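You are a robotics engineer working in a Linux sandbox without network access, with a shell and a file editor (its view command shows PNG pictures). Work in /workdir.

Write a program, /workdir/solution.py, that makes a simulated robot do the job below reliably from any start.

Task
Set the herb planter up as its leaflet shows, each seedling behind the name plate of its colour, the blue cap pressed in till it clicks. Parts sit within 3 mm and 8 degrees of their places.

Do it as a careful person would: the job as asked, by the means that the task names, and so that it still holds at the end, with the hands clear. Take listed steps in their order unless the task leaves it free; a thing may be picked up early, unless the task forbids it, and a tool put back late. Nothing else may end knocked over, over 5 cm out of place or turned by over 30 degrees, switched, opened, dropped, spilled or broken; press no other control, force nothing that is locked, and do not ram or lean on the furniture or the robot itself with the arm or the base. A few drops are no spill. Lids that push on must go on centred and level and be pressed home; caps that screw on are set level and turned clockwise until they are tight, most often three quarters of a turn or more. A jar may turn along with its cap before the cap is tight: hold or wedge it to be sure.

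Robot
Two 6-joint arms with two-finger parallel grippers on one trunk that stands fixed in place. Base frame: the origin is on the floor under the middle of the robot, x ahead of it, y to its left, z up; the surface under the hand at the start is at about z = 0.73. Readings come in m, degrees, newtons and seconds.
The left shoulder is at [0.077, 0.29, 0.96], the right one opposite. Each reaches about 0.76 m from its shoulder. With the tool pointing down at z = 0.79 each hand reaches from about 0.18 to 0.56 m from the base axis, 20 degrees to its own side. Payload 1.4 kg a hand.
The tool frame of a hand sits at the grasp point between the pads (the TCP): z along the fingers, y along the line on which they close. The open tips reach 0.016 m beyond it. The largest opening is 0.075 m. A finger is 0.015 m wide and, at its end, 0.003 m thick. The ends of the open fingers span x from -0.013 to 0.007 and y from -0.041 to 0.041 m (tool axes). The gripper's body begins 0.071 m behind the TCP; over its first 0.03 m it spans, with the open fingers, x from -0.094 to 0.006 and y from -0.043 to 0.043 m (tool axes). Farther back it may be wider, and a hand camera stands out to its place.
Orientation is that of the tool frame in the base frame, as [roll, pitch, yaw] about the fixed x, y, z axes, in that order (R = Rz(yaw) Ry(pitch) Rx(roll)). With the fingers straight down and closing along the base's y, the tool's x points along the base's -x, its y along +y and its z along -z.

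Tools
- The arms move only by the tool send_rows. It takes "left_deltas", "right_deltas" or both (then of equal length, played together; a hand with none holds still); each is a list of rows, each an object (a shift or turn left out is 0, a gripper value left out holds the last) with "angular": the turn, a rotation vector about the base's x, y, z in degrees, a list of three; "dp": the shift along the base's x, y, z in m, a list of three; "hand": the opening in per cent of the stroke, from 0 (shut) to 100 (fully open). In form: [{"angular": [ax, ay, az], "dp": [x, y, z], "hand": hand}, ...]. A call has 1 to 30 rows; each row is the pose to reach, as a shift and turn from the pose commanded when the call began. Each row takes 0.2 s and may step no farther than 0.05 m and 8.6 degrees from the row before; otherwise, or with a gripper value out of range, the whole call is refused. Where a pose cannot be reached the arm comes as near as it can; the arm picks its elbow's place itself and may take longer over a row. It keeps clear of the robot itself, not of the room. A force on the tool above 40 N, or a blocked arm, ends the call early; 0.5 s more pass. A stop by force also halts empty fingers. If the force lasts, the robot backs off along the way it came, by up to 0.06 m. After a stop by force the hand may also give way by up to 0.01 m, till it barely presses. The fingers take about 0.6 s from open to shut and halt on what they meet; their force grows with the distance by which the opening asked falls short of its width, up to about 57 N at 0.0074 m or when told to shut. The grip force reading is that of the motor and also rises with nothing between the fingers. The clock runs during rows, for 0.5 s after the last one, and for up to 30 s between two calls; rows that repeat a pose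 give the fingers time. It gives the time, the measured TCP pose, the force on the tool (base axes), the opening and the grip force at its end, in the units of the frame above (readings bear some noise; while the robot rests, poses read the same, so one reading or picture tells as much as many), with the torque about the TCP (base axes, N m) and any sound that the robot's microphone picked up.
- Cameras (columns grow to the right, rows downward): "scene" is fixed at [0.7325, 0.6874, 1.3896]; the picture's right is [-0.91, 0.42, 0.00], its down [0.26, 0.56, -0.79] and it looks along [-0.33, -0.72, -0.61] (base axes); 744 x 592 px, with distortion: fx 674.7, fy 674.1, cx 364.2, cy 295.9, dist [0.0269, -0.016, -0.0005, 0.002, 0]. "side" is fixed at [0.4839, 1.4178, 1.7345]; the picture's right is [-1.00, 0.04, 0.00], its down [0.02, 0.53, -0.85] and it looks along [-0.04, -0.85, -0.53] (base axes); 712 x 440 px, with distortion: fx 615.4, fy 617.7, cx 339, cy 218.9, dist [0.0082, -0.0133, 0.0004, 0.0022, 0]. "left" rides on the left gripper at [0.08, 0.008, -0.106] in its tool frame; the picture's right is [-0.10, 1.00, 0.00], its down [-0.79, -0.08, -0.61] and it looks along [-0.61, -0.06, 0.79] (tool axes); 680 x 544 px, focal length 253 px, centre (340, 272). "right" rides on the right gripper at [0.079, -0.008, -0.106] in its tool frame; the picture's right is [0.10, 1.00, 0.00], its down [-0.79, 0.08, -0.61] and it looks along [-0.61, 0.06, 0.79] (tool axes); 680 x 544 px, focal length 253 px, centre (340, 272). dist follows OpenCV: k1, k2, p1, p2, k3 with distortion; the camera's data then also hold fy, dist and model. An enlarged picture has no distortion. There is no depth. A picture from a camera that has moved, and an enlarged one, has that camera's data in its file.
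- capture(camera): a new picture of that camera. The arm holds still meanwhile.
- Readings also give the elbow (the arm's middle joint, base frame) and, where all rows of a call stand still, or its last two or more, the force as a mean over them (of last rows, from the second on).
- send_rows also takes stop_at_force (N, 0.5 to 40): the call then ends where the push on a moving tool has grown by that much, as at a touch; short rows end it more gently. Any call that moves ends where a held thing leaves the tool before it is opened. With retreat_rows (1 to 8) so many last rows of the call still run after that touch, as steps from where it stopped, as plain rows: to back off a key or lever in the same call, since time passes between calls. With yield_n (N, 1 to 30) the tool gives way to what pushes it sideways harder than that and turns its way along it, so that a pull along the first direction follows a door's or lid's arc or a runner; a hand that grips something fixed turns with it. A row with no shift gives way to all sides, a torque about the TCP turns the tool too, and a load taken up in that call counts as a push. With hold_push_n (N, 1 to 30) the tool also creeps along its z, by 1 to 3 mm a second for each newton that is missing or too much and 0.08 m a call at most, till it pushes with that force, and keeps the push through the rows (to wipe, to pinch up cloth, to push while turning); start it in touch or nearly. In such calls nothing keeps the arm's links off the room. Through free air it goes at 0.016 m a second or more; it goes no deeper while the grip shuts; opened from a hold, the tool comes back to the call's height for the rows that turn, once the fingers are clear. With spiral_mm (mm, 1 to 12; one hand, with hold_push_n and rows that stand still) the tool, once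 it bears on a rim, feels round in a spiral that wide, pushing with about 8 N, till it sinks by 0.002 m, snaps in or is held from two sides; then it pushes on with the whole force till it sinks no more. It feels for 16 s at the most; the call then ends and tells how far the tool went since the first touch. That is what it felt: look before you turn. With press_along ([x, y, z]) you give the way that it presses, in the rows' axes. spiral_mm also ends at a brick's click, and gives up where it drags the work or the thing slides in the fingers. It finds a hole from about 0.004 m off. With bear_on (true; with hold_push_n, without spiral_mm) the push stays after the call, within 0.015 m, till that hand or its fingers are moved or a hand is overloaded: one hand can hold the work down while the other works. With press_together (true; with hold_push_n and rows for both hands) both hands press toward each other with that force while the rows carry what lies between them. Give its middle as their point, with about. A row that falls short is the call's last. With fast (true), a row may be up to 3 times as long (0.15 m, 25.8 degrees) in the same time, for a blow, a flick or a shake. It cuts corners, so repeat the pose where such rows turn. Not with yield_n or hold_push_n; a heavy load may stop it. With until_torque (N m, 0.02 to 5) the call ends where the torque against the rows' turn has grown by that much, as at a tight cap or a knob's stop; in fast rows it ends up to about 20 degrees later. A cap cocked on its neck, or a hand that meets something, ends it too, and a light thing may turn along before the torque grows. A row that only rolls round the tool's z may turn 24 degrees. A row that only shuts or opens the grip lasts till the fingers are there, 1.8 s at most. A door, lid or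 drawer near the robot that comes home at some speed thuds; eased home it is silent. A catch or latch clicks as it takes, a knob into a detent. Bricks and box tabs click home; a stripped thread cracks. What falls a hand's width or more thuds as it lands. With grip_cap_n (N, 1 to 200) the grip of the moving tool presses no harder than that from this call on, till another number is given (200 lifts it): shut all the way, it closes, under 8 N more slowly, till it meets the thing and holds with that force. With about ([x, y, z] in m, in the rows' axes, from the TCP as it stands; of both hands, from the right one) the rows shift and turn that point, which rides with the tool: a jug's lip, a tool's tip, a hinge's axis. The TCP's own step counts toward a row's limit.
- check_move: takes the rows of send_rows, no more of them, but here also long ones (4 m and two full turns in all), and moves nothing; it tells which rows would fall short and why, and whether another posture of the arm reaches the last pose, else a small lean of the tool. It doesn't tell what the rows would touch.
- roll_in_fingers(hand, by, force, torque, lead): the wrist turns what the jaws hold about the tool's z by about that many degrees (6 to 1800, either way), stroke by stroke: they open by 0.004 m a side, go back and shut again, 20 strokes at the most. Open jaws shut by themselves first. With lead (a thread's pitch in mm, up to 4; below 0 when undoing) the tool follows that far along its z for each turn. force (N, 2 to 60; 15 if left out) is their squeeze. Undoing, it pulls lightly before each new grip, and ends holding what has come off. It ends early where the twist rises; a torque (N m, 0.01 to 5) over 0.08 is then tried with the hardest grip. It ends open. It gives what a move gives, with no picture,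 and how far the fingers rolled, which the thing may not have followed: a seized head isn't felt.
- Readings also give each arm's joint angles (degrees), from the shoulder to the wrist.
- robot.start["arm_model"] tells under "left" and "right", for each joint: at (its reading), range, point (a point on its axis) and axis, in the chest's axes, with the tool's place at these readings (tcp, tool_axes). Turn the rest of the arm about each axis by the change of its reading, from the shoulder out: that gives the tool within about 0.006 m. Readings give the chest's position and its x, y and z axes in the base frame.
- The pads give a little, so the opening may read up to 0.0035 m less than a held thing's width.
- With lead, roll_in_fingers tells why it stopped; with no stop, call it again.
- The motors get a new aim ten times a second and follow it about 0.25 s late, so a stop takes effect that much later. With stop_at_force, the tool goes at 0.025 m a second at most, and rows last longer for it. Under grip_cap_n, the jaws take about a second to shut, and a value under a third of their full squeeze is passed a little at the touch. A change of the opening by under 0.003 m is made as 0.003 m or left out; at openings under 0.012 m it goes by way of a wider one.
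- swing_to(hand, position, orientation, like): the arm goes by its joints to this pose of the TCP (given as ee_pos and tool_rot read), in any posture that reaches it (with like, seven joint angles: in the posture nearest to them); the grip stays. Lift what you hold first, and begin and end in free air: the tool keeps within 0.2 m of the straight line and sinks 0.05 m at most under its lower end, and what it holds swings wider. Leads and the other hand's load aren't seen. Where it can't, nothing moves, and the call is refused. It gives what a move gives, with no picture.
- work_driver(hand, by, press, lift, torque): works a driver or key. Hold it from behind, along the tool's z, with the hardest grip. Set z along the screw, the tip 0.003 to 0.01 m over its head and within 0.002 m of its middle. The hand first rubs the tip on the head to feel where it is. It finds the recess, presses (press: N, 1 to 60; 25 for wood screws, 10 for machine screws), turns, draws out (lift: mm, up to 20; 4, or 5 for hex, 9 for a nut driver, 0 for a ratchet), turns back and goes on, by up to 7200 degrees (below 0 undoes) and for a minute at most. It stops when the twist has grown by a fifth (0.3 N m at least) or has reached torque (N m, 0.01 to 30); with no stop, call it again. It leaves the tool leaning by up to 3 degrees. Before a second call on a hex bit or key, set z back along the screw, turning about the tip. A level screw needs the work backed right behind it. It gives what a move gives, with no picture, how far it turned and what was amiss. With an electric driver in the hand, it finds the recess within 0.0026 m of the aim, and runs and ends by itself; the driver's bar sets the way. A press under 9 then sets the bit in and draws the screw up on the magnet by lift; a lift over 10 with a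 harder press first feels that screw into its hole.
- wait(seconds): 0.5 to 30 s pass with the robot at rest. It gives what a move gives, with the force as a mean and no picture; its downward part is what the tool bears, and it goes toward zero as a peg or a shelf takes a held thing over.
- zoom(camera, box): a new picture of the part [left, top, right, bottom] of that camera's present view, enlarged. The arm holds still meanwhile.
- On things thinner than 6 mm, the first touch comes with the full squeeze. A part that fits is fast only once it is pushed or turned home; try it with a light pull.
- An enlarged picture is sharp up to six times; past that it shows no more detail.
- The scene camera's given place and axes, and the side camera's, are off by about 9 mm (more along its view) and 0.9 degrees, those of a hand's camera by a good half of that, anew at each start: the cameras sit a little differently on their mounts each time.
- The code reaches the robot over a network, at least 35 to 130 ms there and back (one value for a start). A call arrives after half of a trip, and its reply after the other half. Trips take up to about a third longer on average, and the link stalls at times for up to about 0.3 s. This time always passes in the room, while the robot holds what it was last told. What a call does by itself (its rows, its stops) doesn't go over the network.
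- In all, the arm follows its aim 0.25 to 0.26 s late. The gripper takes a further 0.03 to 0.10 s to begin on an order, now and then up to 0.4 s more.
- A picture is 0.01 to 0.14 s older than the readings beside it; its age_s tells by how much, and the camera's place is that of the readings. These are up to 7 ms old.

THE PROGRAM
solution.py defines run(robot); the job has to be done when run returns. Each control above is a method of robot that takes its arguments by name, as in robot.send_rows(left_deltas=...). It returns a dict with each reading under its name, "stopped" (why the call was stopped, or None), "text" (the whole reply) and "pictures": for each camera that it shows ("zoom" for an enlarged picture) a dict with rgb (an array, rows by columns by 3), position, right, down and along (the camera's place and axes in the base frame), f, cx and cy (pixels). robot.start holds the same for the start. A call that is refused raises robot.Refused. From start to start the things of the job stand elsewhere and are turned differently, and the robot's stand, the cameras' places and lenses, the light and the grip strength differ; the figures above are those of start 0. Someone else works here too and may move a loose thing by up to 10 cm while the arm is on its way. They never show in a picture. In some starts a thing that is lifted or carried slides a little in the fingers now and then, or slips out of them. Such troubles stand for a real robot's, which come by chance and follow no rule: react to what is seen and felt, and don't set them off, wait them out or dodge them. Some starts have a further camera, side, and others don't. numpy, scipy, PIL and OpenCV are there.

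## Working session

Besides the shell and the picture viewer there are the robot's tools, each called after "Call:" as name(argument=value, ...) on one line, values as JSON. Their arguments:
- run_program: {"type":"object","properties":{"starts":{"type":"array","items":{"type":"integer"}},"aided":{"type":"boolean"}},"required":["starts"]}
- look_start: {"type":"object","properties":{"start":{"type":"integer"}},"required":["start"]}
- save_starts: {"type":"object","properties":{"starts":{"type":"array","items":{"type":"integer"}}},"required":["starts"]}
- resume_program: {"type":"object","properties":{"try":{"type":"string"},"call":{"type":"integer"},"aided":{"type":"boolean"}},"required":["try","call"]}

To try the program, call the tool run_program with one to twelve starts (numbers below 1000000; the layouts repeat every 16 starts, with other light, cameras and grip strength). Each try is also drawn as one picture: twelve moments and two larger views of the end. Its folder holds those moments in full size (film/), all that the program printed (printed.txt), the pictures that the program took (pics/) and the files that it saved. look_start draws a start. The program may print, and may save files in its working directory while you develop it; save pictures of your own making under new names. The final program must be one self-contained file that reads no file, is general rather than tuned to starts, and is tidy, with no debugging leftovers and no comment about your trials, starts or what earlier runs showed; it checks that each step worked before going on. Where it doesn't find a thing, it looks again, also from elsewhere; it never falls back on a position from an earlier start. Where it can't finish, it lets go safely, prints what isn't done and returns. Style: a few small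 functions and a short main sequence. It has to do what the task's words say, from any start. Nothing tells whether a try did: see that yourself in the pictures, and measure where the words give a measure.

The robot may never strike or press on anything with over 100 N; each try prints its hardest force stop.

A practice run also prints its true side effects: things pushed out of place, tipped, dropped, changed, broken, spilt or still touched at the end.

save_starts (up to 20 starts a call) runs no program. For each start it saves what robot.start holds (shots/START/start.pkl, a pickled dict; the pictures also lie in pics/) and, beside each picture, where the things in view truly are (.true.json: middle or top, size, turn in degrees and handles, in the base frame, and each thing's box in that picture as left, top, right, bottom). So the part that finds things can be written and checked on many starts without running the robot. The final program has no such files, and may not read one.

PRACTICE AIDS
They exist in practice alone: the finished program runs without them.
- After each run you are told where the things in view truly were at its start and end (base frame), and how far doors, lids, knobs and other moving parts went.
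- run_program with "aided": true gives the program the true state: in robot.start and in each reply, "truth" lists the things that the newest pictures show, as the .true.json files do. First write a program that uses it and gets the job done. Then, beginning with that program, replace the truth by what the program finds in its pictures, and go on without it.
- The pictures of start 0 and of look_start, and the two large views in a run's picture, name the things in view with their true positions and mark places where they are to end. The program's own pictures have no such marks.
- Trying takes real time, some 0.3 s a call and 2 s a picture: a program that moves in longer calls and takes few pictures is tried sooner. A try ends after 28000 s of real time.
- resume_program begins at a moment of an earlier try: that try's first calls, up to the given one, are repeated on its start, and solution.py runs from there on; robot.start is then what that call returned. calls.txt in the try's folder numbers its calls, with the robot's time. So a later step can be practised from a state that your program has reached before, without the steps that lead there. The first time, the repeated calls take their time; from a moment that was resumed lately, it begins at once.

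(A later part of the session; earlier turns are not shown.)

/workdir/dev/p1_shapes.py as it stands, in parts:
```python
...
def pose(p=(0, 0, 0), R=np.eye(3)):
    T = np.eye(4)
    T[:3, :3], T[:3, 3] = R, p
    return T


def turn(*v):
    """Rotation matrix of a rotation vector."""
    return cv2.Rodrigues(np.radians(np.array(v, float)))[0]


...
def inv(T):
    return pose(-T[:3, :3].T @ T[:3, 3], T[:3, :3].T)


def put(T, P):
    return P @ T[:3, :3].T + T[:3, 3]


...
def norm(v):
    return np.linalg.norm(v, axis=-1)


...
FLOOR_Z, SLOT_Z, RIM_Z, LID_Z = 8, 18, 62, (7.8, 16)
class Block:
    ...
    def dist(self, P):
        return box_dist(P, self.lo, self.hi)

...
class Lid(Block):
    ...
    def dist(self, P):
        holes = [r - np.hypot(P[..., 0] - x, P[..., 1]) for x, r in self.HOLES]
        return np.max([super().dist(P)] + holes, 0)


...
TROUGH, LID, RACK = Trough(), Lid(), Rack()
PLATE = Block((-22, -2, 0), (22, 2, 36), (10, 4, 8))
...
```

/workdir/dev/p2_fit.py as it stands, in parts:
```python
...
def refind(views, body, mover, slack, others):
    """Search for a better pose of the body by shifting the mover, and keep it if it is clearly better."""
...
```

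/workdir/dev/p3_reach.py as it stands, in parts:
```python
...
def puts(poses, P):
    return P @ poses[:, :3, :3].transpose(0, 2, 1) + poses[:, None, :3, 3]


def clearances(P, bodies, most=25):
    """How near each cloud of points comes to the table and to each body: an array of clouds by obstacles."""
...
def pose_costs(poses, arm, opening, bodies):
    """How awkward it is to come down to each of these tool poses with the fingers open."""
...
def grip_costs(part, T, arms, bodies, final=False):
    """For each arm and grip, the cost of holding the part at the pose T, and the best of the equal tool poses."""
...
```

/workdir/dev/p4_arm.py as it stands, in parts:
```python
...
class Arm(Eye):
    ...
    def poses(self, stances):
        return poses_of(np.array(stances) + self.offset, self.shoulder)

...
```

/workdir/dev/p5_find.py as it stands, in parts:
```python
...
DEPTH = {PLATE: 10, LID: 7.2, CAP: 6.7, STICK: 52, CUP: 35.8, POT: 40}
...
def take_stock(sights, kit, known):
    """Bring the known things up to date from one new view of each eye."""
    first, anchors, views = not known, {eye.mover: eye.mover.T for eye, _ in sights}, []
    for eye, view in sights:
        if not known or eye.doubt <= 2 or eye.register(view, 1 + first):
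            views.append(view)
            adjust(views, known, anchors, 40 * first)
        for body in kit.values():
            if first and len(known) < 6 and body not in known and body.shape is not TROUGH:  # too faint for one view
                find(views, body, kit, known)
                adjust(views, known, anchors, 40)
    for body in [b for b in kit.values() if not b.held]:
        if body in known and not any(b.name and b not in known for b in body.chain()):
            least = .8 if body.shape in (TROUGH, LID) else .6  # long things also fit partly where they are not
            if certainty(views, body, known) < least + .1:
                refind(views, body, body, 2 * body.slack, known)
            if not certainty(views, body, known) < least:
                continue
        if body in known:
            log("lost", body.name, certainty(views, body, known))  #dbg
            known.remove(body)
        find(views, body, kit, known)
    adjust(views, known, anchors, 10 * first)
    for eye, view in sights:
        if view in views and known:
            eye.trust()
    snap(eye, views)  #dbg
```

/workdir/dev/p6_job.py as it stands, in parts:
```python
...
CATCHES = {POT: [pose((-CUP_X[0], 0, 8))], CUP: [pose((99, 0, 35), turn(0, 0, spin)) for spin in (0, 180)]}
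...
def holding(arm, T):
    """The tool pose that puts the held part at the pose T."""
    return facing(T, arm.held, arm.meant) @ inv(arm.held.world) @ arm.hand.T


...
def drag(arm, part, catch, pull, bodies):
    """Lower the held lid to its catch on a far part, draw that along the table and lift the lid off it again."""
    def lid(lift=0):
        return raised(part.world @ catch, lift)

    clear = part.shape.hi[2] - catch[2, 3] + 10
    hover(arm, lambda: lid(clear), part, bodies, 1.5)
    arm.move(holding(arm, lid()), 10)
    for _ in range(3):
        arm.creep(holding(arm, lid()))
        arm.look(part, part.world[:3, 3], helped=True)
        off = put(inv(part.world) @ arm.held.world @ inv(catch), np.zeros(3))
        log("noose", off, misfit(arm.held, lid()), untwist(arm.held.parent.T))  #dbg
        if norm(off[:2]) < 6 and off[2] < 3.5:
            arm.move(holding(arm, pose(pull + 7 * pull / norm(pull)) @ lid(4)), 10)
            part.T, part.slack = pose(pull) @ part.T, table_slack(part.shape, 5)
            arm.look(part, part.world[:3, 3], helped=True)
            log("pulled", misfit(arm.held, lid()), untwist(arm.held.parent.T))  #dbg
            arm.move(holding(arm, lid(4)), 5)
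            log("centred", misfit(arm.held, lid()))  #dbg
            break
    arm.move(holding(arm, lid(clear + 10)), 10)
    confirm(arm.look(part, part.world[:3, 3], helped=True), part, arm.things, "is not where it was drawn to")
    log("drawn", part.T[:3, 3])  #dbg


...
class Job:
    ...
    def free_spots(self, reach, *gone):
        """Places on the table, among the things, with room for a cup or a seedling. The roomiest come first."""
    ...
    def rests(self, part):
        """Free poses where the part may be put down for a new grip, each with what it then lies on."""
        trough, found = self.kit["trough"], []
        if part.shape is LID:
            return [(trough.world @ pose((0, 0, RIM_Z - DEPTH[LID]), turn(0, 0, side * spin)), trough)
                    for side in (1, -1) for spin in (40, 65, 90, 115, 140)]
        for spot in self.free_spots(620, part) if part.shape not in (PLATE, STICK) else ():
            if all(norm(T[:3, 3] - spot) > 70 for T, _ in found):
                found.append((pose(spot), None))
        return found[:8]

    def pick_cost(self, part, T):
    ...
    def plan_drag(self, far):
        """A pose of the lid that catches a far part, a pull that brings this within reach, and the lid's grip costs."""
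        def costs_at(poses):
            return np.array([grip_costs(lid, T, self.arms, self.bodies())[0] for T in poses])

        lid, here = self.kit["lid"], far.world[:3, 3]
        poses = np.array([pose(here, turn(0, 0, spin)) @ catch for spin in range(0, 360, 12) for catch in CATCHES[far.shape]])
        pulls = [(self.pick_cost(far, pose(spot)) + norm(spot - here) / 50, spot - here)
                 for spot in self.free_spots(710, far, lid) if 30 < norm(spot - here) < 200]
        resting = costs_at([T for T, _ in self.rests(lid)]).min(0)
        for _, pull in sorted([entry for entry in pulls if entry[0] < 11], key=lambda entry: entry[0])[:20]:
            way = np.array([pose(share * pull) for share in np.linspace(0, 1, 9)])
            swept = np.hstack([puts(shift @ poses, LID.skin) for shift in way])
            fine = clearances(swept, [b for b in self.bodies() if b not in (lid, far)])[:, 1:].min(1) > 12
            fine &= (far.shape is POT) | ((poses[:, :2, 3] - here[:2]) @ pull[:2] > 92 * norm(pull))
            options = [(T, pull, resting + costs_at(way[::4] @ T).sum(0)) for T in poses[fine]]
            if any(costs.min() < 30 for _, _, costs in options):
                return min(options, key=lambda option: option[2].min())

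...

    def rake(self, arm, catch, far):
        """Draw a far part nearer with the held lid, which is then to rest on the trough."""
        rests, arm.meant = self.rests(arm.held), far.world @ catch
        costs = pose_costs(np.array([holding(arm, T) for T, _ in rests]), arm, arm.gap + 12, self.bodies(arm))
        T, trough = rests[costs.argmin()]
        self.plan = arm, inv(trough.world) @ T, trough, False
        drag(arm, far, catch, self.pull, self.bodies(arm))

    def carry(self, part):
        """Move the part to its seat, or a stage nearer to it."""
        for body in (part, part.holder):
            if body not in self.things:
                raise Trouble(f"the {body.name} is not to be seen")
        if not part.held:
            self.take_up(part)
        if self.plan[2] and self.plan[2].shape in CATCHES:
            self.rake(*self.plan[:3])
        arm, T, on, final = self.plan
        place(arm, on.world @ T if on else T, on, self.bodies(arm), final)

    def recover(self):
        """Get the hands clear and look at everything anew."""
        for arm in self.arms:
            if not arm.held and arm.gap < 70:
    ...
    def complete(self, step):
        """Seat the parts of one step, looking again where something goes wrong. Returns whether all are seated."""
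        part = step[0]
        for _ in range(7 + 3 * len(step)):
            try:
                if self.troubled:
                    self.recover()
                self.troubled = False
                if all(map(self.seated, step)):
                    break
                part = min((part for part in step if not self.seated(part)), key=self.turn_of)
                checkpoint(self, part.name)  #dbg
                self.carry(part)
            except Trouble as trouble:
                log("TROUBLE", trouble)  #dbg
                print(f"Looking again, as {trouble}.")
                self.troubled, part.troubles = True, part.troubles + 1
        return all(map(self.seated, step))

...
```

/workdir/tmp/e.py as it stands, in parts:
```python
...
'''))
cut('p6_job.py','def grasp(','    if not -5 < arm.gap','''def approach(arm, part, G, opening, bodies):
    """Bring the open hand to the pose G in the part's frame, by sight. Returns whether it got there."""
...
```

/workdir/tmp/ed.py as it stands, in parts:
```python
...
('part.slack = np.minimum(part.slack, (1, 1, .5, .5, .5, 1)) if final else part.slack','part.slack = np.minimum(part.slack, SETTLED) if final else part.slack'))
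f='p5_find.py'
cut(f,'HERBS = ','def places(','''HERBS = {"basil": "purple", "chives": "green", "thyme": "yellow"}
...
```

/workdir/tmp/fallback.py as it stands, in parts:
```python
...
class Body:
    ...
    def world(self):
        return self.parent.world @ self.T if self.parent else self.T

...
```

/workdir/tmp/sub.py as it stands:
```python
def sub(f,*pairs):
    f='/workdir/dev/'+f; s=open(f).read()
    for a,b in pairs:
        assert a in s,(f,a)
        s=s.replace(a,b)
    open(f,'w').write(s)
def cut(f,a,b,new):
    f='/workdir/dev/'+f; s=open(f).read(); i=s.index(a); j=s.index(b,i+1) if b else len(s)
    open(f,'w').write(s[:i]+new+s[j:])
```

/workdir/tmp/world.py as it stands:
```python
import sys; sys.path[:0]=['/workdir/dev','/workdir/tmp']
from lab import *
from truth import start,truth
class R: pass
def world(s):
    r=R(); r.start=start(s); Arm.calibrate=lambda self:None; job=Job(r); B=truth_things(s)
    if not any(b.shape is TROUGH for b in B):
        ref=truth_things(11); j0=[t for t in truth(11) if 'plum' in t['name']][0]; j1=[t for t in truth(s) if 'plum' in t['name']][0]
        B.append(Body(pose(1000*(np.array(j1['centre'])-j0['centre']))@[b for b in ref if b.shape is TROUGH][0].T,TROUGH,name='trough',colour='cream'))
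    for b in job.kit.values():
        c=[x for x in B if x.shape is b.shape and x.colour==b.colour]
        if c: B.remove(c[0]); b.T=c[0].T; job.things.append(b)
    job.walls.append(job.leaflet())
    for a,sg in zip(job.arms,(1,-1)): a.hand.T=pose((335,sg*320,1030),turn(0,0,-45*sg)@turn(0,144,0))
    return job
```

View /workdir/tmp/v.png

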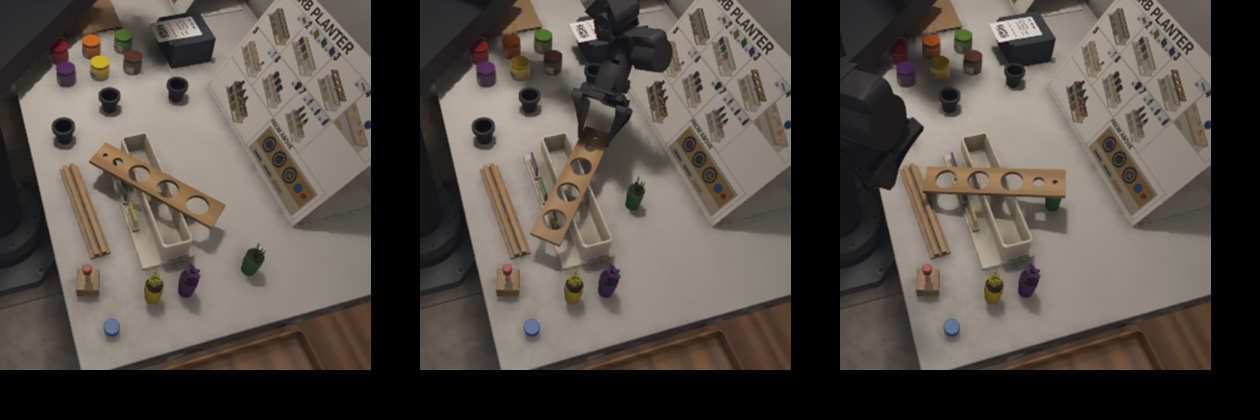

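```bash
cd /workdir; for r in runs/*_start5 runs/*_start21 runs/*_start37 runs/*_start149 runs/*_start165 runs/*_start197; do [ -f $r/log.txt ] && { echo $r; grep -n "lost cup\|TROUBLE\|find cup" $r/log.txt | cut -c1-140 | head -12; }; done; cat tmp/sub.py; cat dev/exp.py dev/devlog.py
```

```text
runs/022_start5
7:[0 37s] find cup 1 1 1.07 1.07@341,132
8:[0 41s] find cup 2 4 1.05 1.05@475,249
9:[0 42s] find cup 3 4 1.06 1.06@317,3
26:[6 118s] TROUBLE the basil plate does not go in
34:[10 187s] TROUBLE the basil plate does not go in
41:[14 256s] TROUBLE the basil plate does not go in
48:[18 314s] TROUBLE the basil plate does not go in
57:[22 376s] TROUBLE the basil plate does not go in
65:[27 447s] TROUBLE the basil plate does not go in
73:[32 529s] TROUBLE the basil plate does not go in
90:[37 620s] TROUBLE the basil plate does not go in
91:[37 634s] refind cup 2 0.50 1.01 [-1.7  8.8 -0.   0.   0.  -0. ]
runs/030_start149
9:[0 33s] find cup 1 1 1.02 1.02@314,-10
10:[0 34s] find cup 2 1 1.05 1.05@474,237
12:[0 40s] find cup 3 4 1.06 1.06@359,134
106:[30 326s] TROUBLE the chives seedling is not where it was
128:[36 437s] TROUBLE the chives seedling cannot be drawn nearer
139:[39 474s] TROUBLE the chives seedling cannot be drawn nearer
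146:[42 509s] TROUBLE the chives seedling cannot be drawn nearer
156:[45 544s] TROUBLE the chives seedling cannot be drawn nearer
167:[48 577s] TROUBLE the chives seedling cannot be drawn nearer
174:[51 608s] TROUBLE the chives seedling cannot be drawn nearer
182:[54 640s] TROUBLE the lid is out of reach
190:[57 672s] TROUBLE the lid is out of reach
runs/033_start149
8:[0 34s] find cup 1 1 1.02 1.02@314,-10
9:[0 35s] find cup 2 1 1.07 1.07@353,126
13:[0 42s] find cup 3 4 1.03 1.03@479,245
150:[46 517s] refind cup 2 0.74 0.74 [ 0.1 -0.   0.1 -1.3 -0.2 -2. ]
184:[62 674s] refind cup 3 0.85 0.86 [ 0.  -0.2  0.  -0.   0.   0.3]
210:[71 754s] refind cup 1 0.85 0.85 [-0.4 -0.3 -0.  -0.2  0.3  0.4]
229:[78 800s] TROUBLE the fingers missed the chives seedling
242:[83 833s] TROUBLE the fingers missed the chives seedling
253:[86 854s] TROUBLE the fingers missed the chives seedling
264:[91 882s] TROUBLE the fingers missed the chives seedling
279:[96 910s] TROUBLE the fingers missed the chives seedling
294:[101 938s] TROUBLE the fingers missed the chives seedling
runs/034_start149
runs/033_start165
9:[0 33s] find cup 1 1 1.03 1.03@342,130
10:[0 36s] find cup 2 4 1.06 1.06@319,3
11:[0 37s] find cup 3 4 1.03 1.03@481,248
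171:[52 588s] refind cup 1 0.57 0.71 [ 0.2 -0.  -0.3  0.  -0.1 -0.1]
240:[81 879s] refind cup 1 0.82 0.87 [ 0.1 -0.4 -0.  -0.2 -0.  -1. ]
243:[82 889s] refind cup 1 0.88 0.88 [-0.1 -0.5 -0.1 -0.3  0.   0.2]
264:[89 927s] TROUBLE the fingers missed the chives seedling
279:[94 968s] TROUBLE the fingers missed the chives seedling
288:[97 992s] TROUBLE the fingers missed the chives seedling
299:[102 1022s] TROUBLE the fingers missed the chives seedling
309:[106 1048s] TROUBLE the fingers missed the chives seedling
320:[111 1080s] TROUBLE the fingers missed the chives seedling
runs/035_start165
runs/039_start165
9:[0 40s] find cup 1 1 1.03 1.03@342,130
10:[0 49s] find cup 2 4 1.06 1.06@319,3
11:[0 51s] find cup 3 4 1.03 1.03@481,248
runs/040_start165
9:[0 40s] find cup 1 1 1.03 1.03@342,130
10:[0 45s] find cup 2 4 1.06 1.06@319,3
11:[0 47s] find cup 3 4 1.03 1.03@481,248
107:[28 390s] TROUBLE the fingers missed the thyme plate
124:[31 426s] TROUBLE the thyme plate is out of reach
128:[32 438s] TROUBLE the thyme plate is out of reach
130:[33 446s] TROUBLE the thyme plate is out of reach
132:[34 452s] TROUBLE the thyme plate is out of reach
134:[35 459s] TROUBLE the thyme plate is out of reach
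136:[36 466s] TROUBLE the thyme plate is out of reach
138:[37 472s] TROUBLE the thyme plate is out of reach
140:[38 478s] TROUBLE the thyme plate is out of reach
runs/041_start165
9:[0 40s] find cup 1 1 1.03 1.03@342,129
10:[0 45s] find cup 2 4 1.06 1.06@319,3
11:[0 47s] find cup 3 4 1.03 1.03@480,248
runs/045_start197
8:[0 24s] find cup 1 1 1.02 1.02@467,238
9:[0 25s] find cup 2 1 1.07 1.07@348,127
14:[0 65s] find cup 3 4 1.06 1.06@319,-0
141:[32 472s] TROUBLE the lid is not where it was
def sub(f,*pairs):
    f='/workdir/dev/'+f; s=open(f).read()
    for a,b in pairs:
        assert a in s,(f,a)
        s=s.replace(a,b)
    open(f,'w').write(s)
def cut(f,a,b,new):
    f='/workdir/dev/'+f; s=open(f).read(); i=s.index(a); j=s.index(b,i+1) if b else len(s)
    open(f,'w').write(s[:i]+new+s[j:])
import p6_job,devlog,os,re,traceback
def run(robot):
    try:
        if os.path.exists('/workdir/dev/limit.txt'):
            keep=eval(open('/workdir/dev/limit.txt').read())
            p6_job.LEAFLET[:]=[s for k,s in enumerate(p6_job.LEAFLET) if k in keep]
        if os.path.exists('/workdir/dev/noside.txt'):
            robot.start['pictures'].pop('side',None)
        if os.path.exists('/workdir/dev/resume.txt'):
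            path=open('/workdir/dev/resume.txt').read().strip(); r=devlog.Counting(robot,int(re.findall(r'cp(\d+)',path)[0]))
            job=devlog.restore(path,r)
            if os.path.exists('/workdir/dev/labjob.py'):
                import labjob; return labjob.main(job)
            p6_job.main(job)
        else: p6_job.run(devlog.Counting(robot))
    except Exception:
        devlog.log(traceback.format_exc()); raise
import sys,numpy as np,cv2,time
np.set_printoptions(suppress=True,precision=1,linewidth=200)
_N=[0]; _F=[None]; T0=time.time()
def fmt(v): return f'{v:.2f}' if isinstance(v,(float,np.floating)) else str(v)
def log(*a,quiet=False):
    if quiet: return
    if _F[0] is None: _F[0]=open('log.txt','w')
    print(f'[{_N[0]} {time.time()-T0:.0f}s]',*map(fmt,a),file=_F[0],flush=True)
def brief(r):
    keep=[l for l in r['text'].split('\n') if not any(k in l for k in ('_ee_pos','_tool_rot','joint angles','_elbow','chest','_torque','clock','finger_gap','grasp_force','wrist_force','mean force','joints allow','stops so far'))]
    return ' | '.join(keep)[:300]
def odd(r,options):
    if 'hold_push_n' not in options and (r['stopped'] or brief(r)): log('  !',r['stopped'],brief(r),[k for k in r if 'sound' in k])
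def snap(arm,views):
    import dbg
    _N[0]+=1; versus(arm)
    cv2.imwrite(f'o{_N[0]:03d}.jpg',montage([dbg.draw(v,arm.things,others=arm.things) for v in views]))
def montage(ims):
    ims=[cv2.copyMakeBorder(i[:544,:700],0,max(0,544-i.shape[0]),0,max(0,700-i.shape[1]),0) for i in ims]
    if len(ims)>4: ims=ims[1:]
    if len(ims)==3: ims.append(ims[0]*0)
    return np.hstack(ims) if len(ims)<3 else np.vstack([np.hstack(ims[:2]),np.hstack(ims[2:4])])
import pickle
_TRUTH=[]
def versus(arm):
    T=[t for l in _TRUTH[-6:] for t in (l if isinstance(l,list) else l.get('things',[]))][::-1]; out={}
    for b in arm.things:
        c=b.world[:3,3]+b.world[:3,:3]@((b.shape.lo+b.shape.hi)/2); key=b.name.split()[0] if 'cup' in b.name else b.name.replace(' plate',' name plate')
        m=[t for t in T if key in t['name'] and np.linalg.norm(np.array(t['centre'])*1000-c)<20]
        if m: out[b.name]=(c,np.array(m[0]['centre'])*1000,m[0].get('tilt'))
    if out:
        with open('versus.pkl','ab') as f: pickle.dump((_N[0],arm.name,getattr(arm,'held',None) and arm.held.name,arm.mover.world,out),f)
    _TRUTH.clear()
class Counting:
    def __init__(self,robot,n=0): self._r,self.n,self.start,self.Refused=robot,n,robot.start,robot.Refused
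    def __getattr__(self,k):
        f=getattr(self._r,k)
        def g(**kw):
            self.n+=1; r=f(**kw)
            if r.get('truth'): _TRUTH.append(r['truth'])
            return r
        return g
def _shared():
    import p1_shapes as p
    return {k:getattr(p,k) for k in 'TROUGH LID RACK PLATE STAND CUP POT CAP STICK'.split()}
def checkpoint(job,name):
    r=job.arms[0].robot; sh={id(v):k for k,v in _shared().items()}; sh[id(r)]='robot'
    if getattr(checkpoint,'n',None)==r.n: return
    checkpoint.n=r.n
    class P(pickle.Pickler):
        def persistent_id(self,o): return sh.get(id(o))
    for e in job.eyes: e.goal=None; e.wide.pyramid=[]; e.wide.soft=None; e.wide.rgb=None
    with open(f'cp{r.n}.pkl','wb') as f: P(f).dump(job)
    log('--- call',r.n,name)
def restore(path,robot):
    sh=_shared(); sh['robot']=robot
    class U(pickle.Unpickler):
        def persistent_load(self,k): return sh[k]
    return U(open(path,'rb')).load()
```

```bash
cd /workdir; cat dev/p2_fit.py; cat tmp/t_plan6.py
```

```text
from p1_shapes import *
from devlog import log  #dbg
# ---------------------------------------------------------------- fitting shapes to pictures


class Body:
    """A thing, hand or camera: a pose on the table or on a parent body, and how far a fit may shift it."""

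    def __init__(self, T, shape=None, parent=None, slack=0, name="", colour=None):
        self.T, self.shape, self.parent, self.name, self.colour = T, shape, parent, name, colour
        self.slack = np.zeros(6) + slack

    def chain(self):
        return [self] + (self.parent.chain() if self.parent else [])

    @property
    def world(self):
        return self.parent.world @ self.T if self.parent else self.T

    @property
    def held(self):
        return any(isinstance(b.shape, Hand) for b in self.chain())

    def attach(self, parent):
        self.T, self.parent = inv(parent.world) @ self.world if parent else self.world, parent


class View:
    """A picture without distortion, the camera that took it, and the bodies that may hide things in it."""

    def __init__(self, picture, camera=None, hiders=(), white=None):
        self.rgb, self.f = picture["rgb"], picture["f"]
        self.centre = np.array([picture["cx"], picture["cy"]]) - .5
        if "dist" in picture:
            K = np.array([[self.f, 0, self.centre[0]], [0, self.f, self.centre[1]], [0, 0, 1]])
            lens = K.copy()
            lens[1, 1] = picture["fy"]
            self.rgb = cv2.undistort(self.rgb, lens, np.array(picture["dist"]), None, K)
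        self.size = np.array(self.rgb.shape[1::-1])
        self.soft = cv2.GaussianBlur(self.rgb.astype(np.float32), (0, 0), .8) + 25
        self.camera, self.hiders = camera or Body(camera_pose(picture)), list(hiders)
        self.white, self.pyramid = table_colour(self.rgb) if white is None else white, []

    def maps(self, level):
        """Evidence for edges in eight directions and for each colour, halved in size `level` times."""
        if not self.pyramid:
            self.pyramid.append(np.array(edge_maps(np.log(self.soft)) + colour_maps(self.rgb / self.white)))
        while len(self.pyramid) <= level:
            self.pyramid.append(np.array([cv2.pyrDown(m) for m in self.pyramid[-1]]))
        self.pyramid[level][:, [0, -1]] = self.pyramid[level][:, :, [0, -1]] = 0
        return self.pyramid[level]

    def evidence(self, Q, kinds, level):
        """What the maps of these kinds hold where the camera sees the points Q."""
        maps, uv = self.maps(level), self.pixels(Q)
        u, v = np.moveaxis(np.clip(uv / 2 ** level + .5, 0, np.array(maps.shape[:0:-1]) - 1).astype(int), -1, 0)
        return np.minimum(maps[kinds, v, u] * np.where(kinds < 8, 1.4 ** level, 1), 1)

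    def pixels(self, Q):
        return Q[..., :2] / np.maximum(Q[..., 2:], 1) * self.f + self.centre

    def project(self, P):
        return self.pixels(put(inv(self.camera.world), P))

    def inside(self, uv, border=4):
        return (uv > border).all(-1) & (uv < self.size - 1 - border).all(-1)


HUES = {"purple": (268, 30, .17), "green": (135, 40, .15), "yellow": (50, 10, .33), "blue": (218, 16, .22),
        "red": (357, 16, .28), "wood": (31, 10, .2), "cream": (50, 30, .035)}
COLOURS = [*HUES, "black"]


def table_colour(rgb):
    pixels = rgb[::4, ::4].reshape(-1, 3)
    return np.median(pixels[pixels.min(1) >= np.percentile(pixels.min(1), 85)], 0).astype(np.float32)


def colour_maps(balanced):
    hue, sat, value = cv2.split(cv2.cvtColor(cv2.GaussianBlur(balanced, (0, 0), .8), cv2.COLOR_RGB2HSV))
    maps = [np.clip(3 - 2.5 * np.abs((hue - h + 180) % 360 - 180) / width, 0, 1) * np.clip(2.5 * sat / s - 2, 0, 1)
            for h, width, s in HUES.values()]
    maps[-1] *= np.clip((.24 - sat) * 15, 0, 1)
    return maps + [np.clip((.46 - value) * 8, 0, 1) * np.clip((.42 - sat) * 8, 0, 1)]


def edge_maps(log):
    gx, gy = cv2.Sobel(log, -1, 1, 0) / 8, cv2.Sobel(log, -1, 0, 1) / 8
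    xx, xy, yy = (cv2.GaussianBlur(cv2.transform(m, np.ones((1, 3))), (0, 0), .7) for m in (gx * gx, gx * gy, gy * gy))
    strength, direction = np.sqrt(xx + yy), np.arctan2(2 * xy, xx - yy)
    crest = np.clip((strength - .008) * 40, 0, 1) * np.clip(3 * strength / (cv2.dilate(strength, np.ones((5, 5))) + 1e-6) - 1.5, 0, 1)
    return [crest * np.clip(2.2 * np.cos(direction - k * np.pi / 4) - 1, 0, 1) for k in range(8)]


def camera_pose(picture):
    axes = np.array([picture["right"], picture["down"], picture["along"]]).T
    return pose(1000 * np.array(picture["position"]), Rotation.from_matrix(axes).as_matrix())


def hidden(P, eye, shape, margin):
    """Which points the shape hides from the eye, all in the shape's frame."""
    length = norm(eye - P)
    ray = (eye - P) / length[:, None] + 1e-9
    cuts = np.stack([(shape.lo - 2 - P) / ray, (shape.hi + 2 - P) / ray])
    t, end = np.maximum(cuts.min(0).max(1), 1.), np.minimum(cuts.max(0).min(1), length - 5)
    result, live = np.zeros(len(P), bool), np.flatnonzero(t < end)
    while len(live):
        steps = t[live, None] + np.arange(12) * 1.3
        d = shape.dist(P[live, None] + steps[..., None] * ray[live, None])
        result[live] = ((d < np.minimum(margin, .4 * steps - 1.5).clip(-.25)) & (steps < end[live, None])).any(1)
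        t[live] = steps[:, -1] + np.maximum(1.3, .7 * d[:, -1])
        live = live[~result[live] & (t[live] < end[live])]
    return result


def in_sight(view, body, P, others):
    """Which of the body's points show in the view; without others, just which of them face the camera."""
    eye, W = view.camera.world[:3, 3], put(body.world, P)
    if others is None:
        return ~hidden(P, put(inv(body.world), eye), body.shape, -.25)
    seen = view.inside(view.project(W)) & (put(inv(view.camera.world), W)[:, 2] > 20)
    for other in [body] + [b for b in [*view.hiders, *others] if b is not body]:
        back = inv(other.world)
        if seen.any():
            seen[seen] = ~hidden(put(back, W[seen]), put(back, eye), other.shape, -.25 if other is body else 1.2)
    return seen


def edge_samples(view, body):
    """The body's edge points in the camera frame, their pixels and the edges' normals in the picture."""
    T = inv(view.camera.world) @ body.world
    E = body.shape.edges(inv(T)[:3, 3])
    Q = put(T, E[:, :3])
    uv = view.pixels(Q)
    along = view.pixels(Q + E[:, 3:] @ T[:3, :3].T) - uv
    return E[:, :3], Q, uv, along[:, ::-1] * (1, -1) / (norm(along)[:, None] + 1e-9)


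def find_edges(view, uv, normal, reach):
    """The offset of the likeliest edge along each normal, and how clear it is."""
    s = np.arange(-reach - 1, reach + 1.01, .5)
    profile = 0
    for k in (-2.4, -1.2, 0, 1.2, 2.4):
        at = (uv[:, None] + s[:, None] * normal[:, None] + k * normal[:, None, ::-1] * (1, -1)).astype(np.float32)
        profile += cv2.remap(view.soft, at[..., 0], at[..., 1], cv2.INTER_CUBIC, borderMode=cv2.BORDER_REPLICATE)
    g, s = norm((profile[:, 2:] - profile[:, :-2]) / profile.mean(1, keepdims=True)), s[2:-2]
    a, b, c = g[:, :-2], g[:, 1:-1], g[:, 2:]
    merit = ((b >= a) & (b > c)) * np.sqrt(np.minimum(b, .25)) * np.exp(-(s / reach) ** 2)
    best = np.arange(len(uv)), merit.argmax(1)
    a, b, c = a[best], b[best], c[best]
    offset = s[best[1]] + .25 * np.clip((a - c) / np.minimum(a - 2 * b + c, -1e-9), -1, 1)
    return offset, np.clip((b - .015) / .05, 0, 1) * (merit[best] > 0)


def pixel_slopes(view, body, Q, normal, free):
    """How each edge sample moves along its normal as the free bodies shift and turn."""
    pull = view.f / Q[:, 2:] * np.c_[normal, -(normal * Q[:, :2]).sum(1) / Q[:, 2]]
    J = np.zeros((len(Q), len(free), 6))
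    for k, b in enumerate(free):
        sign = (b in body.chain()) - (b in view.camera.chain())
        if sign:
            T = inv(b.world) @ view.camera.world
            local = pull @ T[:3, :3].T
            J[:, k] = sign * np.c_[local, np.radians(np.cross(put(T, Q), local))]
    return J.reshape(len(Q), -1)


@contextmanager
def keeping(pairs, *kept):
    """Of the bodies that these (view, body) pairs hang on, all but the kept ones go back to where they were."""
    poses = {b: b.T for view, body in pairs for b in view.camera.chain() + body.chain() if b not in kept}
    yield
    for b, T in poses.items():
        b.T = T


def fit(pairs, others=(), reaches=(8, 5, 3, 2, 2), kept=None, anchors=None):
    """Shift every body that has slack until the edges of the (view, body) pairs lie on those of the pictures.

    If some are named as kept, the rest go back to where they were. Slack counts from a body's anchor, if it has one.
    """
    free = list({id(b): b for v, body in pairs for b in v.camera.chain() + body.chain() if b.slack.any()}.values())
    origin, stiffness = [(anchors or {}).get(b, b.T) for b in free], np.maximum(np.ravel([b.slack for b in free]), 1e-4) ** -2.
    seen = {}
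    for round_, reach in enumerate(reaches):
        rows = {}
        for k, (view, body) in enumerate(pairs):
            P, Q, uv, normal = edge_samples(view, body)
            if round_ in (0, len(reaches) - 2):
                seen[k] = in_sight(view, body, P, others)
            if seen[k].any():
                Q, uv, normal = Q[seen[k]], uv[seen[k]], normal[seen[k]]
                rows[k] = (pixel_slopes(view, body, Q, normal, free), *find_edges(view, uv, normal, reach))
        if not rows or not free:
            break
        J, offset, clear = (np.concatenate(column) for column in zip(*rows.values()))
        x, dx = np.ravel([untwist(inv(T) @ b.T) for T, b in zip(origin, free)]), np.zeros(J.shape[1])
        for sharpness in (2, 2.4, 2.8, 3.2, 3.6):
            w = clear / (1 + ((offset - J @ dx) * sharpness / reach) ** 2) ** 2 / max(1, reach / 3) ** 2
            dx = np.linalg.solve(J.T @ (J * w[:, None]) + np.diag(stiffness), J.T @ (w * offset) - stiffness * x)
        for b, step in zip(free, dx.reshape(-1, 6)):
            b.T = b.T @ twist(step)
    for b, T in zip(free, origin):
        b.T = b.T if kept is None or b in kept else T


def agreement(views, body, others):
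    """How well the body's edges lie on those of the pictures: about 1 if it is there, under 0.4 if not, NaN unseen."""
    hits = []
    for view in views:
        P, Q, uv, normal = edge_samples(view, body)
        seen = in_sight(view, body, P, others)
        if seen.any():
            near = np.clip(.45 * view.f / Q[seen, 2], 1.2, 2.6)
            offset, clear = find_edges(view, uv[seen], normal[seen], 2 + int(near.mean() > 1.6))
            hits += list((np.abs(offset) < near) * clear)
    return sum(hits) / (len(hits) + 2) / (.6 if body.shape is TROUGH else .9) if len(hits) > 7 else np.nan


def certainty(views, body, others):
    """How surely the thing is there, going by its edges and its colour in the two views that show it best."""
    scores = []
    for view in views:
        P = body.shape.painted[in_sight(view, body, body.shape.painted, others)]
        if len(P) > max(3, len(body.shape.painted) / 12):
            paint = view.evidence(put(inv(view.camera.world) @ body.world, P), 8 + COLOURS.index(body.colour), 0)
            scores.append(agreement([view], body, others) * min(1, .25 + 1.3 * paint.mean() ** .5))
    scores = sorted(score for score in scores if score >= 0)
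    return np.mean(scores[-2:]) - .1 * (len(scores) < min(2, len(views))) if scores else np.nan


def marks(view, body, others, most):
    """Points of the body that show, in the camera frame, with the kind of evidence that each should meet."""
    P, Q, _, normal = edge_samples(view, body)
    kinds = np.round(np.arctan2(normal[:, 1], normal[:, 0]) * 8 / np.pi).astype(int) % 8
    found = [(Q, kinds, in_sight(view, body, P, others))]
    if body.colour:
        P = body.shape.painted
        found.append((put(inv(view.camera.world) @ body.world, P), np.full(len(P), 8 + COLOURS.index(body.colour)),
                      in_sight(view, body, P, others)))
    picks = [np.flatnonzero(seen) for _, _, seen in found]
    picks = [k[np.linspace(0, len(k) - 1, min(len(k), n)).astype(int)] for k, n in zip(picks, (most, most // 2))]
    return (np.concatenate([column[i][k] for column, k in zip(found, picks)]) for i in (0, 1))


def twists(X):
    T = np.tile(np.eye(4), (len(X), 1, 1))
    T[:, :3, :3], T[:, :3, 3] = Rotation.from_rotvec(X[:, 3:], degrees=True).as_matrix(), X[:, :3]
    return T


def shifted(view, mover, Q, changes):
    """The camera-frame points Q after each of these changes to the mover."""
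    A = inv(view.camera.world) @ mover.world
    T = (A @ (np.linalg.inv(changes) if mover in view.camera.chain() else changes) @ inv(A)).astype(np.float32)
    return Q.astype(np.float32) @ T[:, :3, :3].transpose(0, 2, 1) + T[:, None, :3, 3]


def search(pairs, mover, others=()):
    """Shift one body, well beyond its slack, to where the pairs agree best with their pictures, coarse to fine."""
    found = [(view, *marks(view, body, others, 400 // len(pairs) + 20)) for view, body in pairs]
    found = [entry for entry in found if len(entry[1])]
    if not found:
        return
    probes = twists(np.vstack([np.zeros(6), np.diag(mover.slack) / 10]))
    moves = np.hstack([view.pixels(shifted(view, mover, Q, probes)).reshape(7, -1) for view, Q, _ in found])
    metric = 100 * (moves[1:] - moves[0]) @ (moves[1:] - moves[0]).T / moves.shape[1]
    top = int(np.clip(np.log2(np.sqrt(np.trace(metric))) - .5, 1, 4))
    random = np.random.default_rng(0)
    X = random.normal(size=(2000, 6)) * random.uniform(.3, 1.8, (2000, 1)) * (mover.slack > 0)
    for level in [*np.repeat(range(top, 0, -1), 2), 0, 0]:
        changes = twists(X * mover.slack)
        score = np.hstack([view.evidence(shifted(view, mover, Q, changes), kinds, level) for view, Q, kinds in found])
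        X = X[np.argsort(.002 * (X ** 2).sum(1) - score.mean(1))[:30]]
        steps = random.multivariate_normal(np.zeros(6), np.linalg.inv(metric * 3 / 4 ** level + 2 * np.eye(6)), 600)
        X = np.vstack([X, np.tile(X, (20, 1)) + steps * (mover.slack > 0)])
    mover.T = mover.T @ twist(X[0] * mover.slack)


def best_of(tries):
    return max(tries, key=lambda entry: entry[0])[1]


def showing(views, body, others, count=3):
    """The body's mean agreement in the views that show it best; 0 where none shows it."""
    scores = sorted(score for score in (agreement([view], body, others) for view in views) if score >= 0)
    return np.mean(scores[-count:] or 0)


def refind(views, body, mover, slack, others):
    """Search for a better pose of the body by shifting the mover, and keep it if it is clearly better."""
    pairs, kept, tries = [(view, body) for view in views], mover.slack, []
    for wide in (False, True):
        mover.slack = slack if wide else kept
        if wide:
            search(pairs, mover, others)
        fit(pairs, others, (4, 3, 2), [mover])
        tries.append((np.nan_to_num(agreement(views, body, others)) - .08 * wide, mover.T))
    log("refind", body.name, tries[0][0], tries[1][0] + .08, untwist(inv(tries[0][1]) @ tries[1][1]))  #dbg
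    mover.T, mover.slack = best_of(tries), kept


def realign(views, trough, others):
    """A fit of the trough can be off by a wall's thickness along its length, so try it from both sides too."""
    pairs, tries = [(view, b) for view in views for b in others if trough in b.chain()], []
    for shift in (0, -4, 4):
        with keeping(pairs):
            trough.T = start = trough.T @ pose((shift, 0, 0))
            fit(pairs, others, (3, 2))
            tries.append((showing(views, trough, others, len(views)) - .02 * bool(shift), start))
    log("realign", np.array([100 * t[0] for t in tries]).round(), quiet=tries[0][0] > max(t[0] for t in tries[1:]) + .04)  #dbg
    trough.T = best_of(tries)
from world import *
os.chdir('/workdir/tmp/'+sys.argv.pop(1))
src=open('/workdir/tmp/t_plan5.py').read(); exec(src[src.index('W=[world'):src.index('for s in map')])
LACK={1:(0,9),3:(5,5),4:(0,3),5:(0,17),7:(0,8),8:(17,12),9:(8,15),10:(5,3),12:(0,15),14:(5,0),15:(4,0)}
for s in map(int,sys.argv[1:]):
    job=world(s) if s<16 else random_world(s); out=[]; t0=time.time()
    for a,l in zip(job.arms,LACK.get(s%16,(0,0))): a.lack=l
    for step in job.steps:
        todo=[p for p in step if p in job.things]
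        while todo:
            part=min(todo,key=job.turn_of); txt=''; todo.remove(part); d=distance(part.world[:3,3],job.arms)
            for _ in range(10):
                goal=facing(part.home,part,part.world); onward=0; on=None
                for pot in filter(job.too_far,job.things if part.shape is LID else ()):
                    f=job.plan_drag(pot)
                    if f: on,(goal,pull,onward)=pot,f; break
                    else: txt+=f'NONOOSE({distance(pot.world[:3,3],job.arms):.0f})'
                rests=job.rests(part); m=next_move(part,goal,[T for T,_ in rests],job.arms,job.bodies(),onward)
                if not m: txt+=f'NONE({part.name} {part.world[:2,3].round()})'; part.T=facing(part.home,part,part.world); break
                a,g,G,stop,Ge=m; st=stance_of(np.array([part.world@G,stop@Ge]),a.shoulder)
                c=[pose_costs((T@X)[None],a,o,[b for b in job.bodies() if b is not part])[0] for T,X,o in ((part.world,G,g.opening),(raised(stop,7*(part.shape in DROP)),Ge,g.width+12))]
                txt+=a.name[0]+(f'[c{c[0]:.0f},{c[1]:.0f}]' if max(c)>7 else '')+(f'({d:.0f} d{g.depth} p{st[0,3]:.0f} s{leeway(st)[0][0]:.0f})' if d>700 and part.shape is not LID else ''); part.T=stop@Ge@inv(G)
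                if stop is goal and on:
                    txt+=f'NOOSE({distance(on.world[:3,3],job.arms):.0f} pull{pull[:2].round()} x{G[0,3]:.0f} c{onward.min():.0f})'; on.T=pose(pull)@on.T
                    costs=pose_costs(np.array([T@G for T,_ in rests]),a,70,[b for b in job.bodies() if b is not part]); part.T=rests[costs.argmin()][0]
                elif stop is goal: break
            out.append(txt)
        out.append('|')
    print(s,' '.join(out),f'{time.time()-t0:.0f}s',flush=True)
```

```bash
cd /workdir/tmp; mkdir -p bak3; cp ../dev/p*.py ../dev/head.txt bak3/; cat > e1.py <<'EOF'
from sub import *
sub('p6_job.py',
('''            return [(trough.world @ pose((0, 0, RIM_Z - DEPTH[LID]), turn(0, 0, side * spin)), trough)
                    for side in (1, -1) for spin in (40, 65, 90, 115, 140)]
''','''            poses = np.array([trough.world @ pose((0, 0, RIM_Z - DEPTH[LID]), turn(0, 0, side * spin))
                              for side in (1, -1) for spin in (40, 65, 90, 115, 140)])
            room = clearances(puts(poses, LID.skin), [b for b in self.things if b.shape not in (LID, TROUGH, PLATE)])
            return [(T, trough) for T in poses[room.min(1) > 14]]
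'''),
('''        resting = costs_at([T for T, _ in self.rests(lid)]).min(0)
''','''        rests = [(T, costs_at([T])[0]) for T, _ in self.rests(lid)]
'''),
('''            options = [(T, pull, resting''','''            resting = 1000
            for T, costs in rests:
                resting = np.minimum(resting, costs + 1000 * (LID.dist(put(inv(T), here + pull + (0, 0, 66))) < 35))
            options = [(T, pull, resting'''),
('''    def rake(self, arm, catch, far):
        """Draw a far part nearer with the held lid, which is then to rest on the trough."""
        rests, arm.meant = self.rests(arm.held), far.world @ catch
        costs = pose_costs(np.array([holding(arm, T) for T, _ in rests]), arm, arm.gap + 12, self.bodies(arm))
        T, trough = rests[costs.argmin()]
        self.plan = arm, inv(trough.world) @ T, trough, False
        drag(arm, far, catch, self.pull, self.bodies(arm))
''','''    def lid_rest(self, arm):
        """The rest that suits the held lid best, in the trough's frame."""
        lid, bodies = arm.held, [b for b in self.bodies(arm) if not b.held]
        rests, seating = [T for T, _ in self.rests(lid)], grip_costs(lid, lid.home, self.arms, bodies)[0]
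        costs = pose_costs(np.array([holding(arm, T) for T in rests]), arm, arm.gap + 12, bodies)
        costs += [min(12, (seating + grip_costs(lid, T, self.arms, bodies)[0]).min()) for T in rests]
        return inv(lid.holder.world) @ rests[costs.argmin()]
'''),
('''        if self.plan[2] and self.plan[2].shape in CATCHES:
            self.rake(*self.plan[:3])
        arm, T, on, final = self.plan
''','''        arm, T, on, final = self.plan
        if on and on.shape in CATCHES:
            self.plan = arm, None, part.holder, False
            return drag(arm, on, T, self.pull, self.bodies(arm))
        T = self.lid_rest(arm) if T is None else T
'''),
('''    clear = part.shape.hi[2] - catch[2, 3] + 10
''','''    arm.meant, clear = lid(), part.shape.hi[2] - catch[2, 3] + 10
'''),
('7 + 3 * len(step)','12 + 3 * len(step)'))
sub('p5_find.py',
('''                refind(views, body, body, 2 * body.slack, known)''','''                refind(views, body, body, 2 * body.slack + np.array([0, 0, 3, 0, 2, 0]) * (body.shape is LID), known)'''))
EOF
python3 e1.py; grep -n "def held" -A3 ../dev/p2_fit.py; cat t_plan5.py | head -40; ls a b
```

```text
21:    def held(self):
22-        return any(isinstance(b.shape, Hand) for b in self.chain())
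23-
24-    def attach(self, parent):
from world import *
import p3_reach
os.chdir('/workdir/tmp/'+sys.argv.pop(1))
W=[world(s) for s in range(16)]
rel=[{n:inv(j.kit['trough'].world)@b.world for n,b in j.kit.items() if b in j.things} for j in W]
def random_world(seed):
    rng=np.random.default_rng(seed); job=world(0)
    while True:
        T=pose((*rng.normal(0,12,2),0))@W[rng.integers(16)].kit['trough'].world
        for names in (['trough'],['lid'],['cup 1'],['cup 2'],['cup 3'],['cap'],['dipstick','dipstick block'],['rack','basil plate','chives plate','thyme plate'],['basil seedling'],['chives seedling'],['thyme seedling']):
            while True:
                r=rel[rng.integers(16)]
                if all(n in r for n in names): break
            J=pose((*rng.normal(0,8*(names[0]!='trough'),2),0))
            for n in names: job.kit[n].T=T@J@r[n]
        B=list(job.kit.values()); job.things[:]=B
        ok=all(min(norm(b.world[:3,3]+(0,0,b.shape.hi[2]/2)-(77,y,960)) for y in (-290,290))<760 and b.world[0,3]>205 for b in B)
        loose=[b for b in B if b.shape not in (PLATE,STICK)]
        ok=ok and all(clearances(put(b.world,b.shape.skin)[None],[c for c in loose if c is not b],40)[0,1:].min()>22 for b in loose if b.shape is not TROUGH)
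        if ok: break
    job.walls[2:]=[job.leaflet()]
    return job
for s in map(int,sys.argv[1:]):
    job=world(s) if s<16 else random_world(s); out=[]; t0=time.time()
    for step in job.steps:
        todo=[p for p in step if p in job.things]
        while todo:
            part=min(todo,key=job.turn_of); txt=''; todo.remove(part); d=distance(part.world[:3,3],job.arms)
            for _ in range(4):
                goal=facing(part.home,part,part.world); rests=job.rests(part); m=next_move(part,goal,[T for T,_ in rests],job.arms,job.bodies())
                if not m: txt+=f'NONE({part.name} {part.world[:2,3].round()})'; part.T=goal; break
                a,g,G,stop,Ge=m; st=stance_of(np.array([part.world@G,stop@Ge]),a.shoulder)
                c=[pose_costs((T@X)[None],a,o,[b for b in job.bodies() if b is not part])[0] for T,X,o in ((part.world,G,g.opening),(raised(stop,7*(part.shape in DROP)),Ge,g.width+12))]
                txt+=a.name[0]+(f'[c{c[0]:.0f},{c[1]:.0f}]' if max(c)>7 else '')+(f'({d:.0f} w{g.width:.0f} d{g.depth} p{st[0,3]:.0f} s{leeway(st)[0][0]:.0f} z{(put(part.world@G,Hand(50).bulk)[:,2].min()-730):.0f})' if d>700 and stop is goal and len(txt)<1 or g.squeeze else ''); part.T=stop@Ge@inv(G)
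                if stop is goal: break
            out.append(txt)
        out.append('|')
    print(s,' '.join(out),f'{time.time()-t0:.0f}s',flush=True)
a:
d33.jpg
d34.jpg
d35.jpg
d36.jpg
d37.jpg
d39.jpg
log.txt
o001.jpg
o002.jpg
o003.jpg
o004.jpg
o005.jpg
o006.jpg
o007.jpg
o008.jpg
o009.jpg
o010.jpg
o011.jpg
o012.jpg
o013.jpg
out.txt

b:
d41.jpg
d42.jpg
d43.jpg
d45.jpg
d46.jpg
d47.jpg
log.txt
o001.jpg
o002.jpg
o003.jpg
o004.jpg
o005.jpg
o006.jpg
o007.jpg
o008.jpg
o009.jpg
o010.jpg
o011.jpg
out.txt
```

```bash
cd /workdir/tmp; cat > e2.py <<'EOF'
from sub import *
sub('p6_job.py',
('''            resting = 1000
            for T, costs in rests:
                resting = np.minimum(resting, costs + 1000 * (LID.dist(put(inv(T), here + pull + (0, 0, 66))) < 35))
''','''            resting = np.min([costs + 1000 * (LID.dist(put(inv(T), here + pull + (0, 0, 66))) < 35) for T, costs in rests], 0)
'''),
('''if b.shape not in (LID, TROUGH, PLATE)])
            return [(T, trough) for T in poses[room.min(1) > 14]]''','''if b.shape not in (LID, TROUGH, PLATE)]).min(1)
            return [(T, trough) for T in poses[room >= min(14, room.max())]]'''),
("[b for b in self.bodies(arm) if not b.held]","[b for b in self.bodies(arm) if b is not arm.held]"))
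EOF
python3 e2.py
python3 - <<'EOF'
s=open('/workdir/tmp/t_plan6.py').read()
a=s.index("                    costs=pose_costs(np.array([T@G"); b=s.index("                elif stop is goal: break")
s=s[:a]+'''                    a.hand.T=part.world@G; a.held=part; a.meant=part.world; a.gap=g.width; T=job.lid_rest(a); a.held=None; part.T=job.kit['trough'].world@T; a.hand.T=pose((300,300*np.sign(a.shoulder[1]),1100))
                    txt+=f'rest{pose_costs((part.T@G)[None],a,70,[b for b in job.bodies() if b is not part])[0]:.0f}/{len(job.rests(part))}'
'''+s[b:]
open('/workdir/tmp/t_plan6.py','w').write(s)
EOF
(python3 t_plan6.py a 0 1 2 3 4 5 6 7 > a/out.txt 2>&1 &  python3 t_plan6.py b 8 9 10 11 12 13 14 15 > b/out.txt 2>&1; wait); cat a/out.txt b/out.txt
```

```text
0 l r l | r | r | r | l l l(708 d9 p122 s11) | r l r | 5s
1 l l l | ll | r | l | l l l | r r r | 10s
2 l r l | r | r | r | l l l(714 d9 p120 s13) | r r l | 5s
3 l l l | l | r | l | l l l | r r r(731 d6 p116 s9) | 5s
4 r r r | l | r | r | l l l | r r r | 5s
5 l r r | rlNOOSE(753 pull[-116.   92.] x111 c14)rest1/4rr[c1,19] | r | r | l l l | r r l | 37s
6 l r l | r | r | r | r l l(730 d6 p116 s9) | r l r | 6s
7 l r l | rl | r | r | l l l | r r r | 12s
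8 r l r | l | r | r | l l r | r r r | 5s
9 l l l | l | r | l | l l l | r l r | 5s
10 l l l | ll | r | l | l l l | r r r(712 d9 p120 s15) | 10s
11 l l l | l | r | l | l l l | r r r(709 d9 p120 s19) | 5s
12 l l l | l | r | l | l l l | r r l | 5s
13 l r l | rrNOOSE(742 pull[-57. -29.] x45 c3)rest0/10r | r | r | l l r | l r r | 49s
14 l l l | ll | r | l | l l l | r r r(717 d6 p121 s10) | 9s
15 r l l | rNOOSE(746 pull[-63. -29.] x46 c6)rest1/10r | r | r | l l l | l r r | 35s
```

```bash
cd /workdir/tmp; cat > e3.py <<'EOF'
from sub import *
cut('p6_job.py','        if part.shape is LID:\n            poses = np.array([trough.world','        for spot in self.free_spots(620','''        others = [b for b in self.things if b.shape not in (LID, TROUGH, PLATE)]
        for spin in (40, 65, 90, 115, 140, -40, -65, -90, -115, -140) if part.shape is LID else ():
            poses = np.array([trough.world @ pose((x, 0, RIM_Z - DEPTH[LID]), turn(0, 0, spin)) for x in (0, -55, 55)])
            found += [(T, trough) for T in poses[clearances(puts(poses, LID.skin), others).min(1) > 16][:1]]
''')
sub('p6_job.py',("if part.shape not in (PLATE, STICK) else ():","if part.shape in (CAP, CUP, POT) else ():"),
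("if all(norm(T[:3, 3] - spot) > 70 for T, _ in found):","if len(found) < 8 and all(norm(T[:3, 3] - spot) > 70 for T, _ in found):"),
("        return found[:8]\n","        return found\n"))
EOF
python3 e3.py; (python3 t_plan6.py a 5 1 100 101 102 103 104 105 106 107 108 109 > a/out.txt 2>&1 &  python3 t_plan6.py b 13 15 110 111 112 113 114 115 116 117 118 119 > b/out.txt 2>&1; wait); cat a/out.txt b/out.txt
```

```text
5 l r r | rlNOOSE(753 pull[-116.   92.] x111 c14)rest0/8rl | r | r | l l l | r r l | 39s
1 l l l | ll | r | l | l l l | r r r | 11s
100 l l r | lr | r | r | l l l | r r r | 11s
101 r l r | ll | r | r | l l l | r r r | 10s
102 r r r | r | r | r | r l l | r r r | 5s
103 l r l | ll | r | l | l l l | r r r | 12s
104 l l l | lNOOSE(738 pull[-63.  97.] x46 c7)rest1/10l | r | l | l l l | r r l | 24s
105 l l l | rr | r | r | r l l | r l r | 13s
106 l l l | ll | r | l | l l l | r r r(727 d6 p118 s8) | 10s
107 l l l | lNOOSE(738 pull[-50.  63.] x75 c4)rest0/10l | r | l | l l l | r r l | 23s
108 l l l | llNOOSE(743 pull[-39.  48.] x45 c3)rest1/10l | r | l | l l l | r r l | 36s
109 l l l | l | r | l | l l l | r l l(717 d9 p120 s9) | 5s
13 l r l | rrNOOSE(742 pull[-57. -29.] x45 c3)rest0/10r | r | r | l l r | l r r | 47s
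15 r l l | rNOOSE(746 pull[-63. -29.] x46 c6)rest1/10r | r | r | l l l | l r r | 36s
110 l l l | l | r | l | l l l | r r r | 5s
111 r r l | rr | r | r | l l l | r l r | 11s
112 r l l | lNOOSE(737 pull[-29.  17.] x45 c3)rest0/10l | r | l | l l l | r r l(704 d9 p120 s23) | 27s
113 l l l | ll | r | l | l l l | r r r | 11s
114 l l l | l | r | l | l l l | r r l(720 d9 p119 s9) | 4s
115 l l l | l | r | l | l l l | r r r | 4s
116 l l l | l | r | l | l l l | r l r(718 d6 p120 s11) | 4s
117 l l l | r | r | r | l l l(735 d6 p116 s5) | r r l | 6s
118 l l l | ll | r | l | l l l | r r r(729 d6 p117 s7) | 10s
119 l l l | ll | r | l | l l l | r r l | 12s
```

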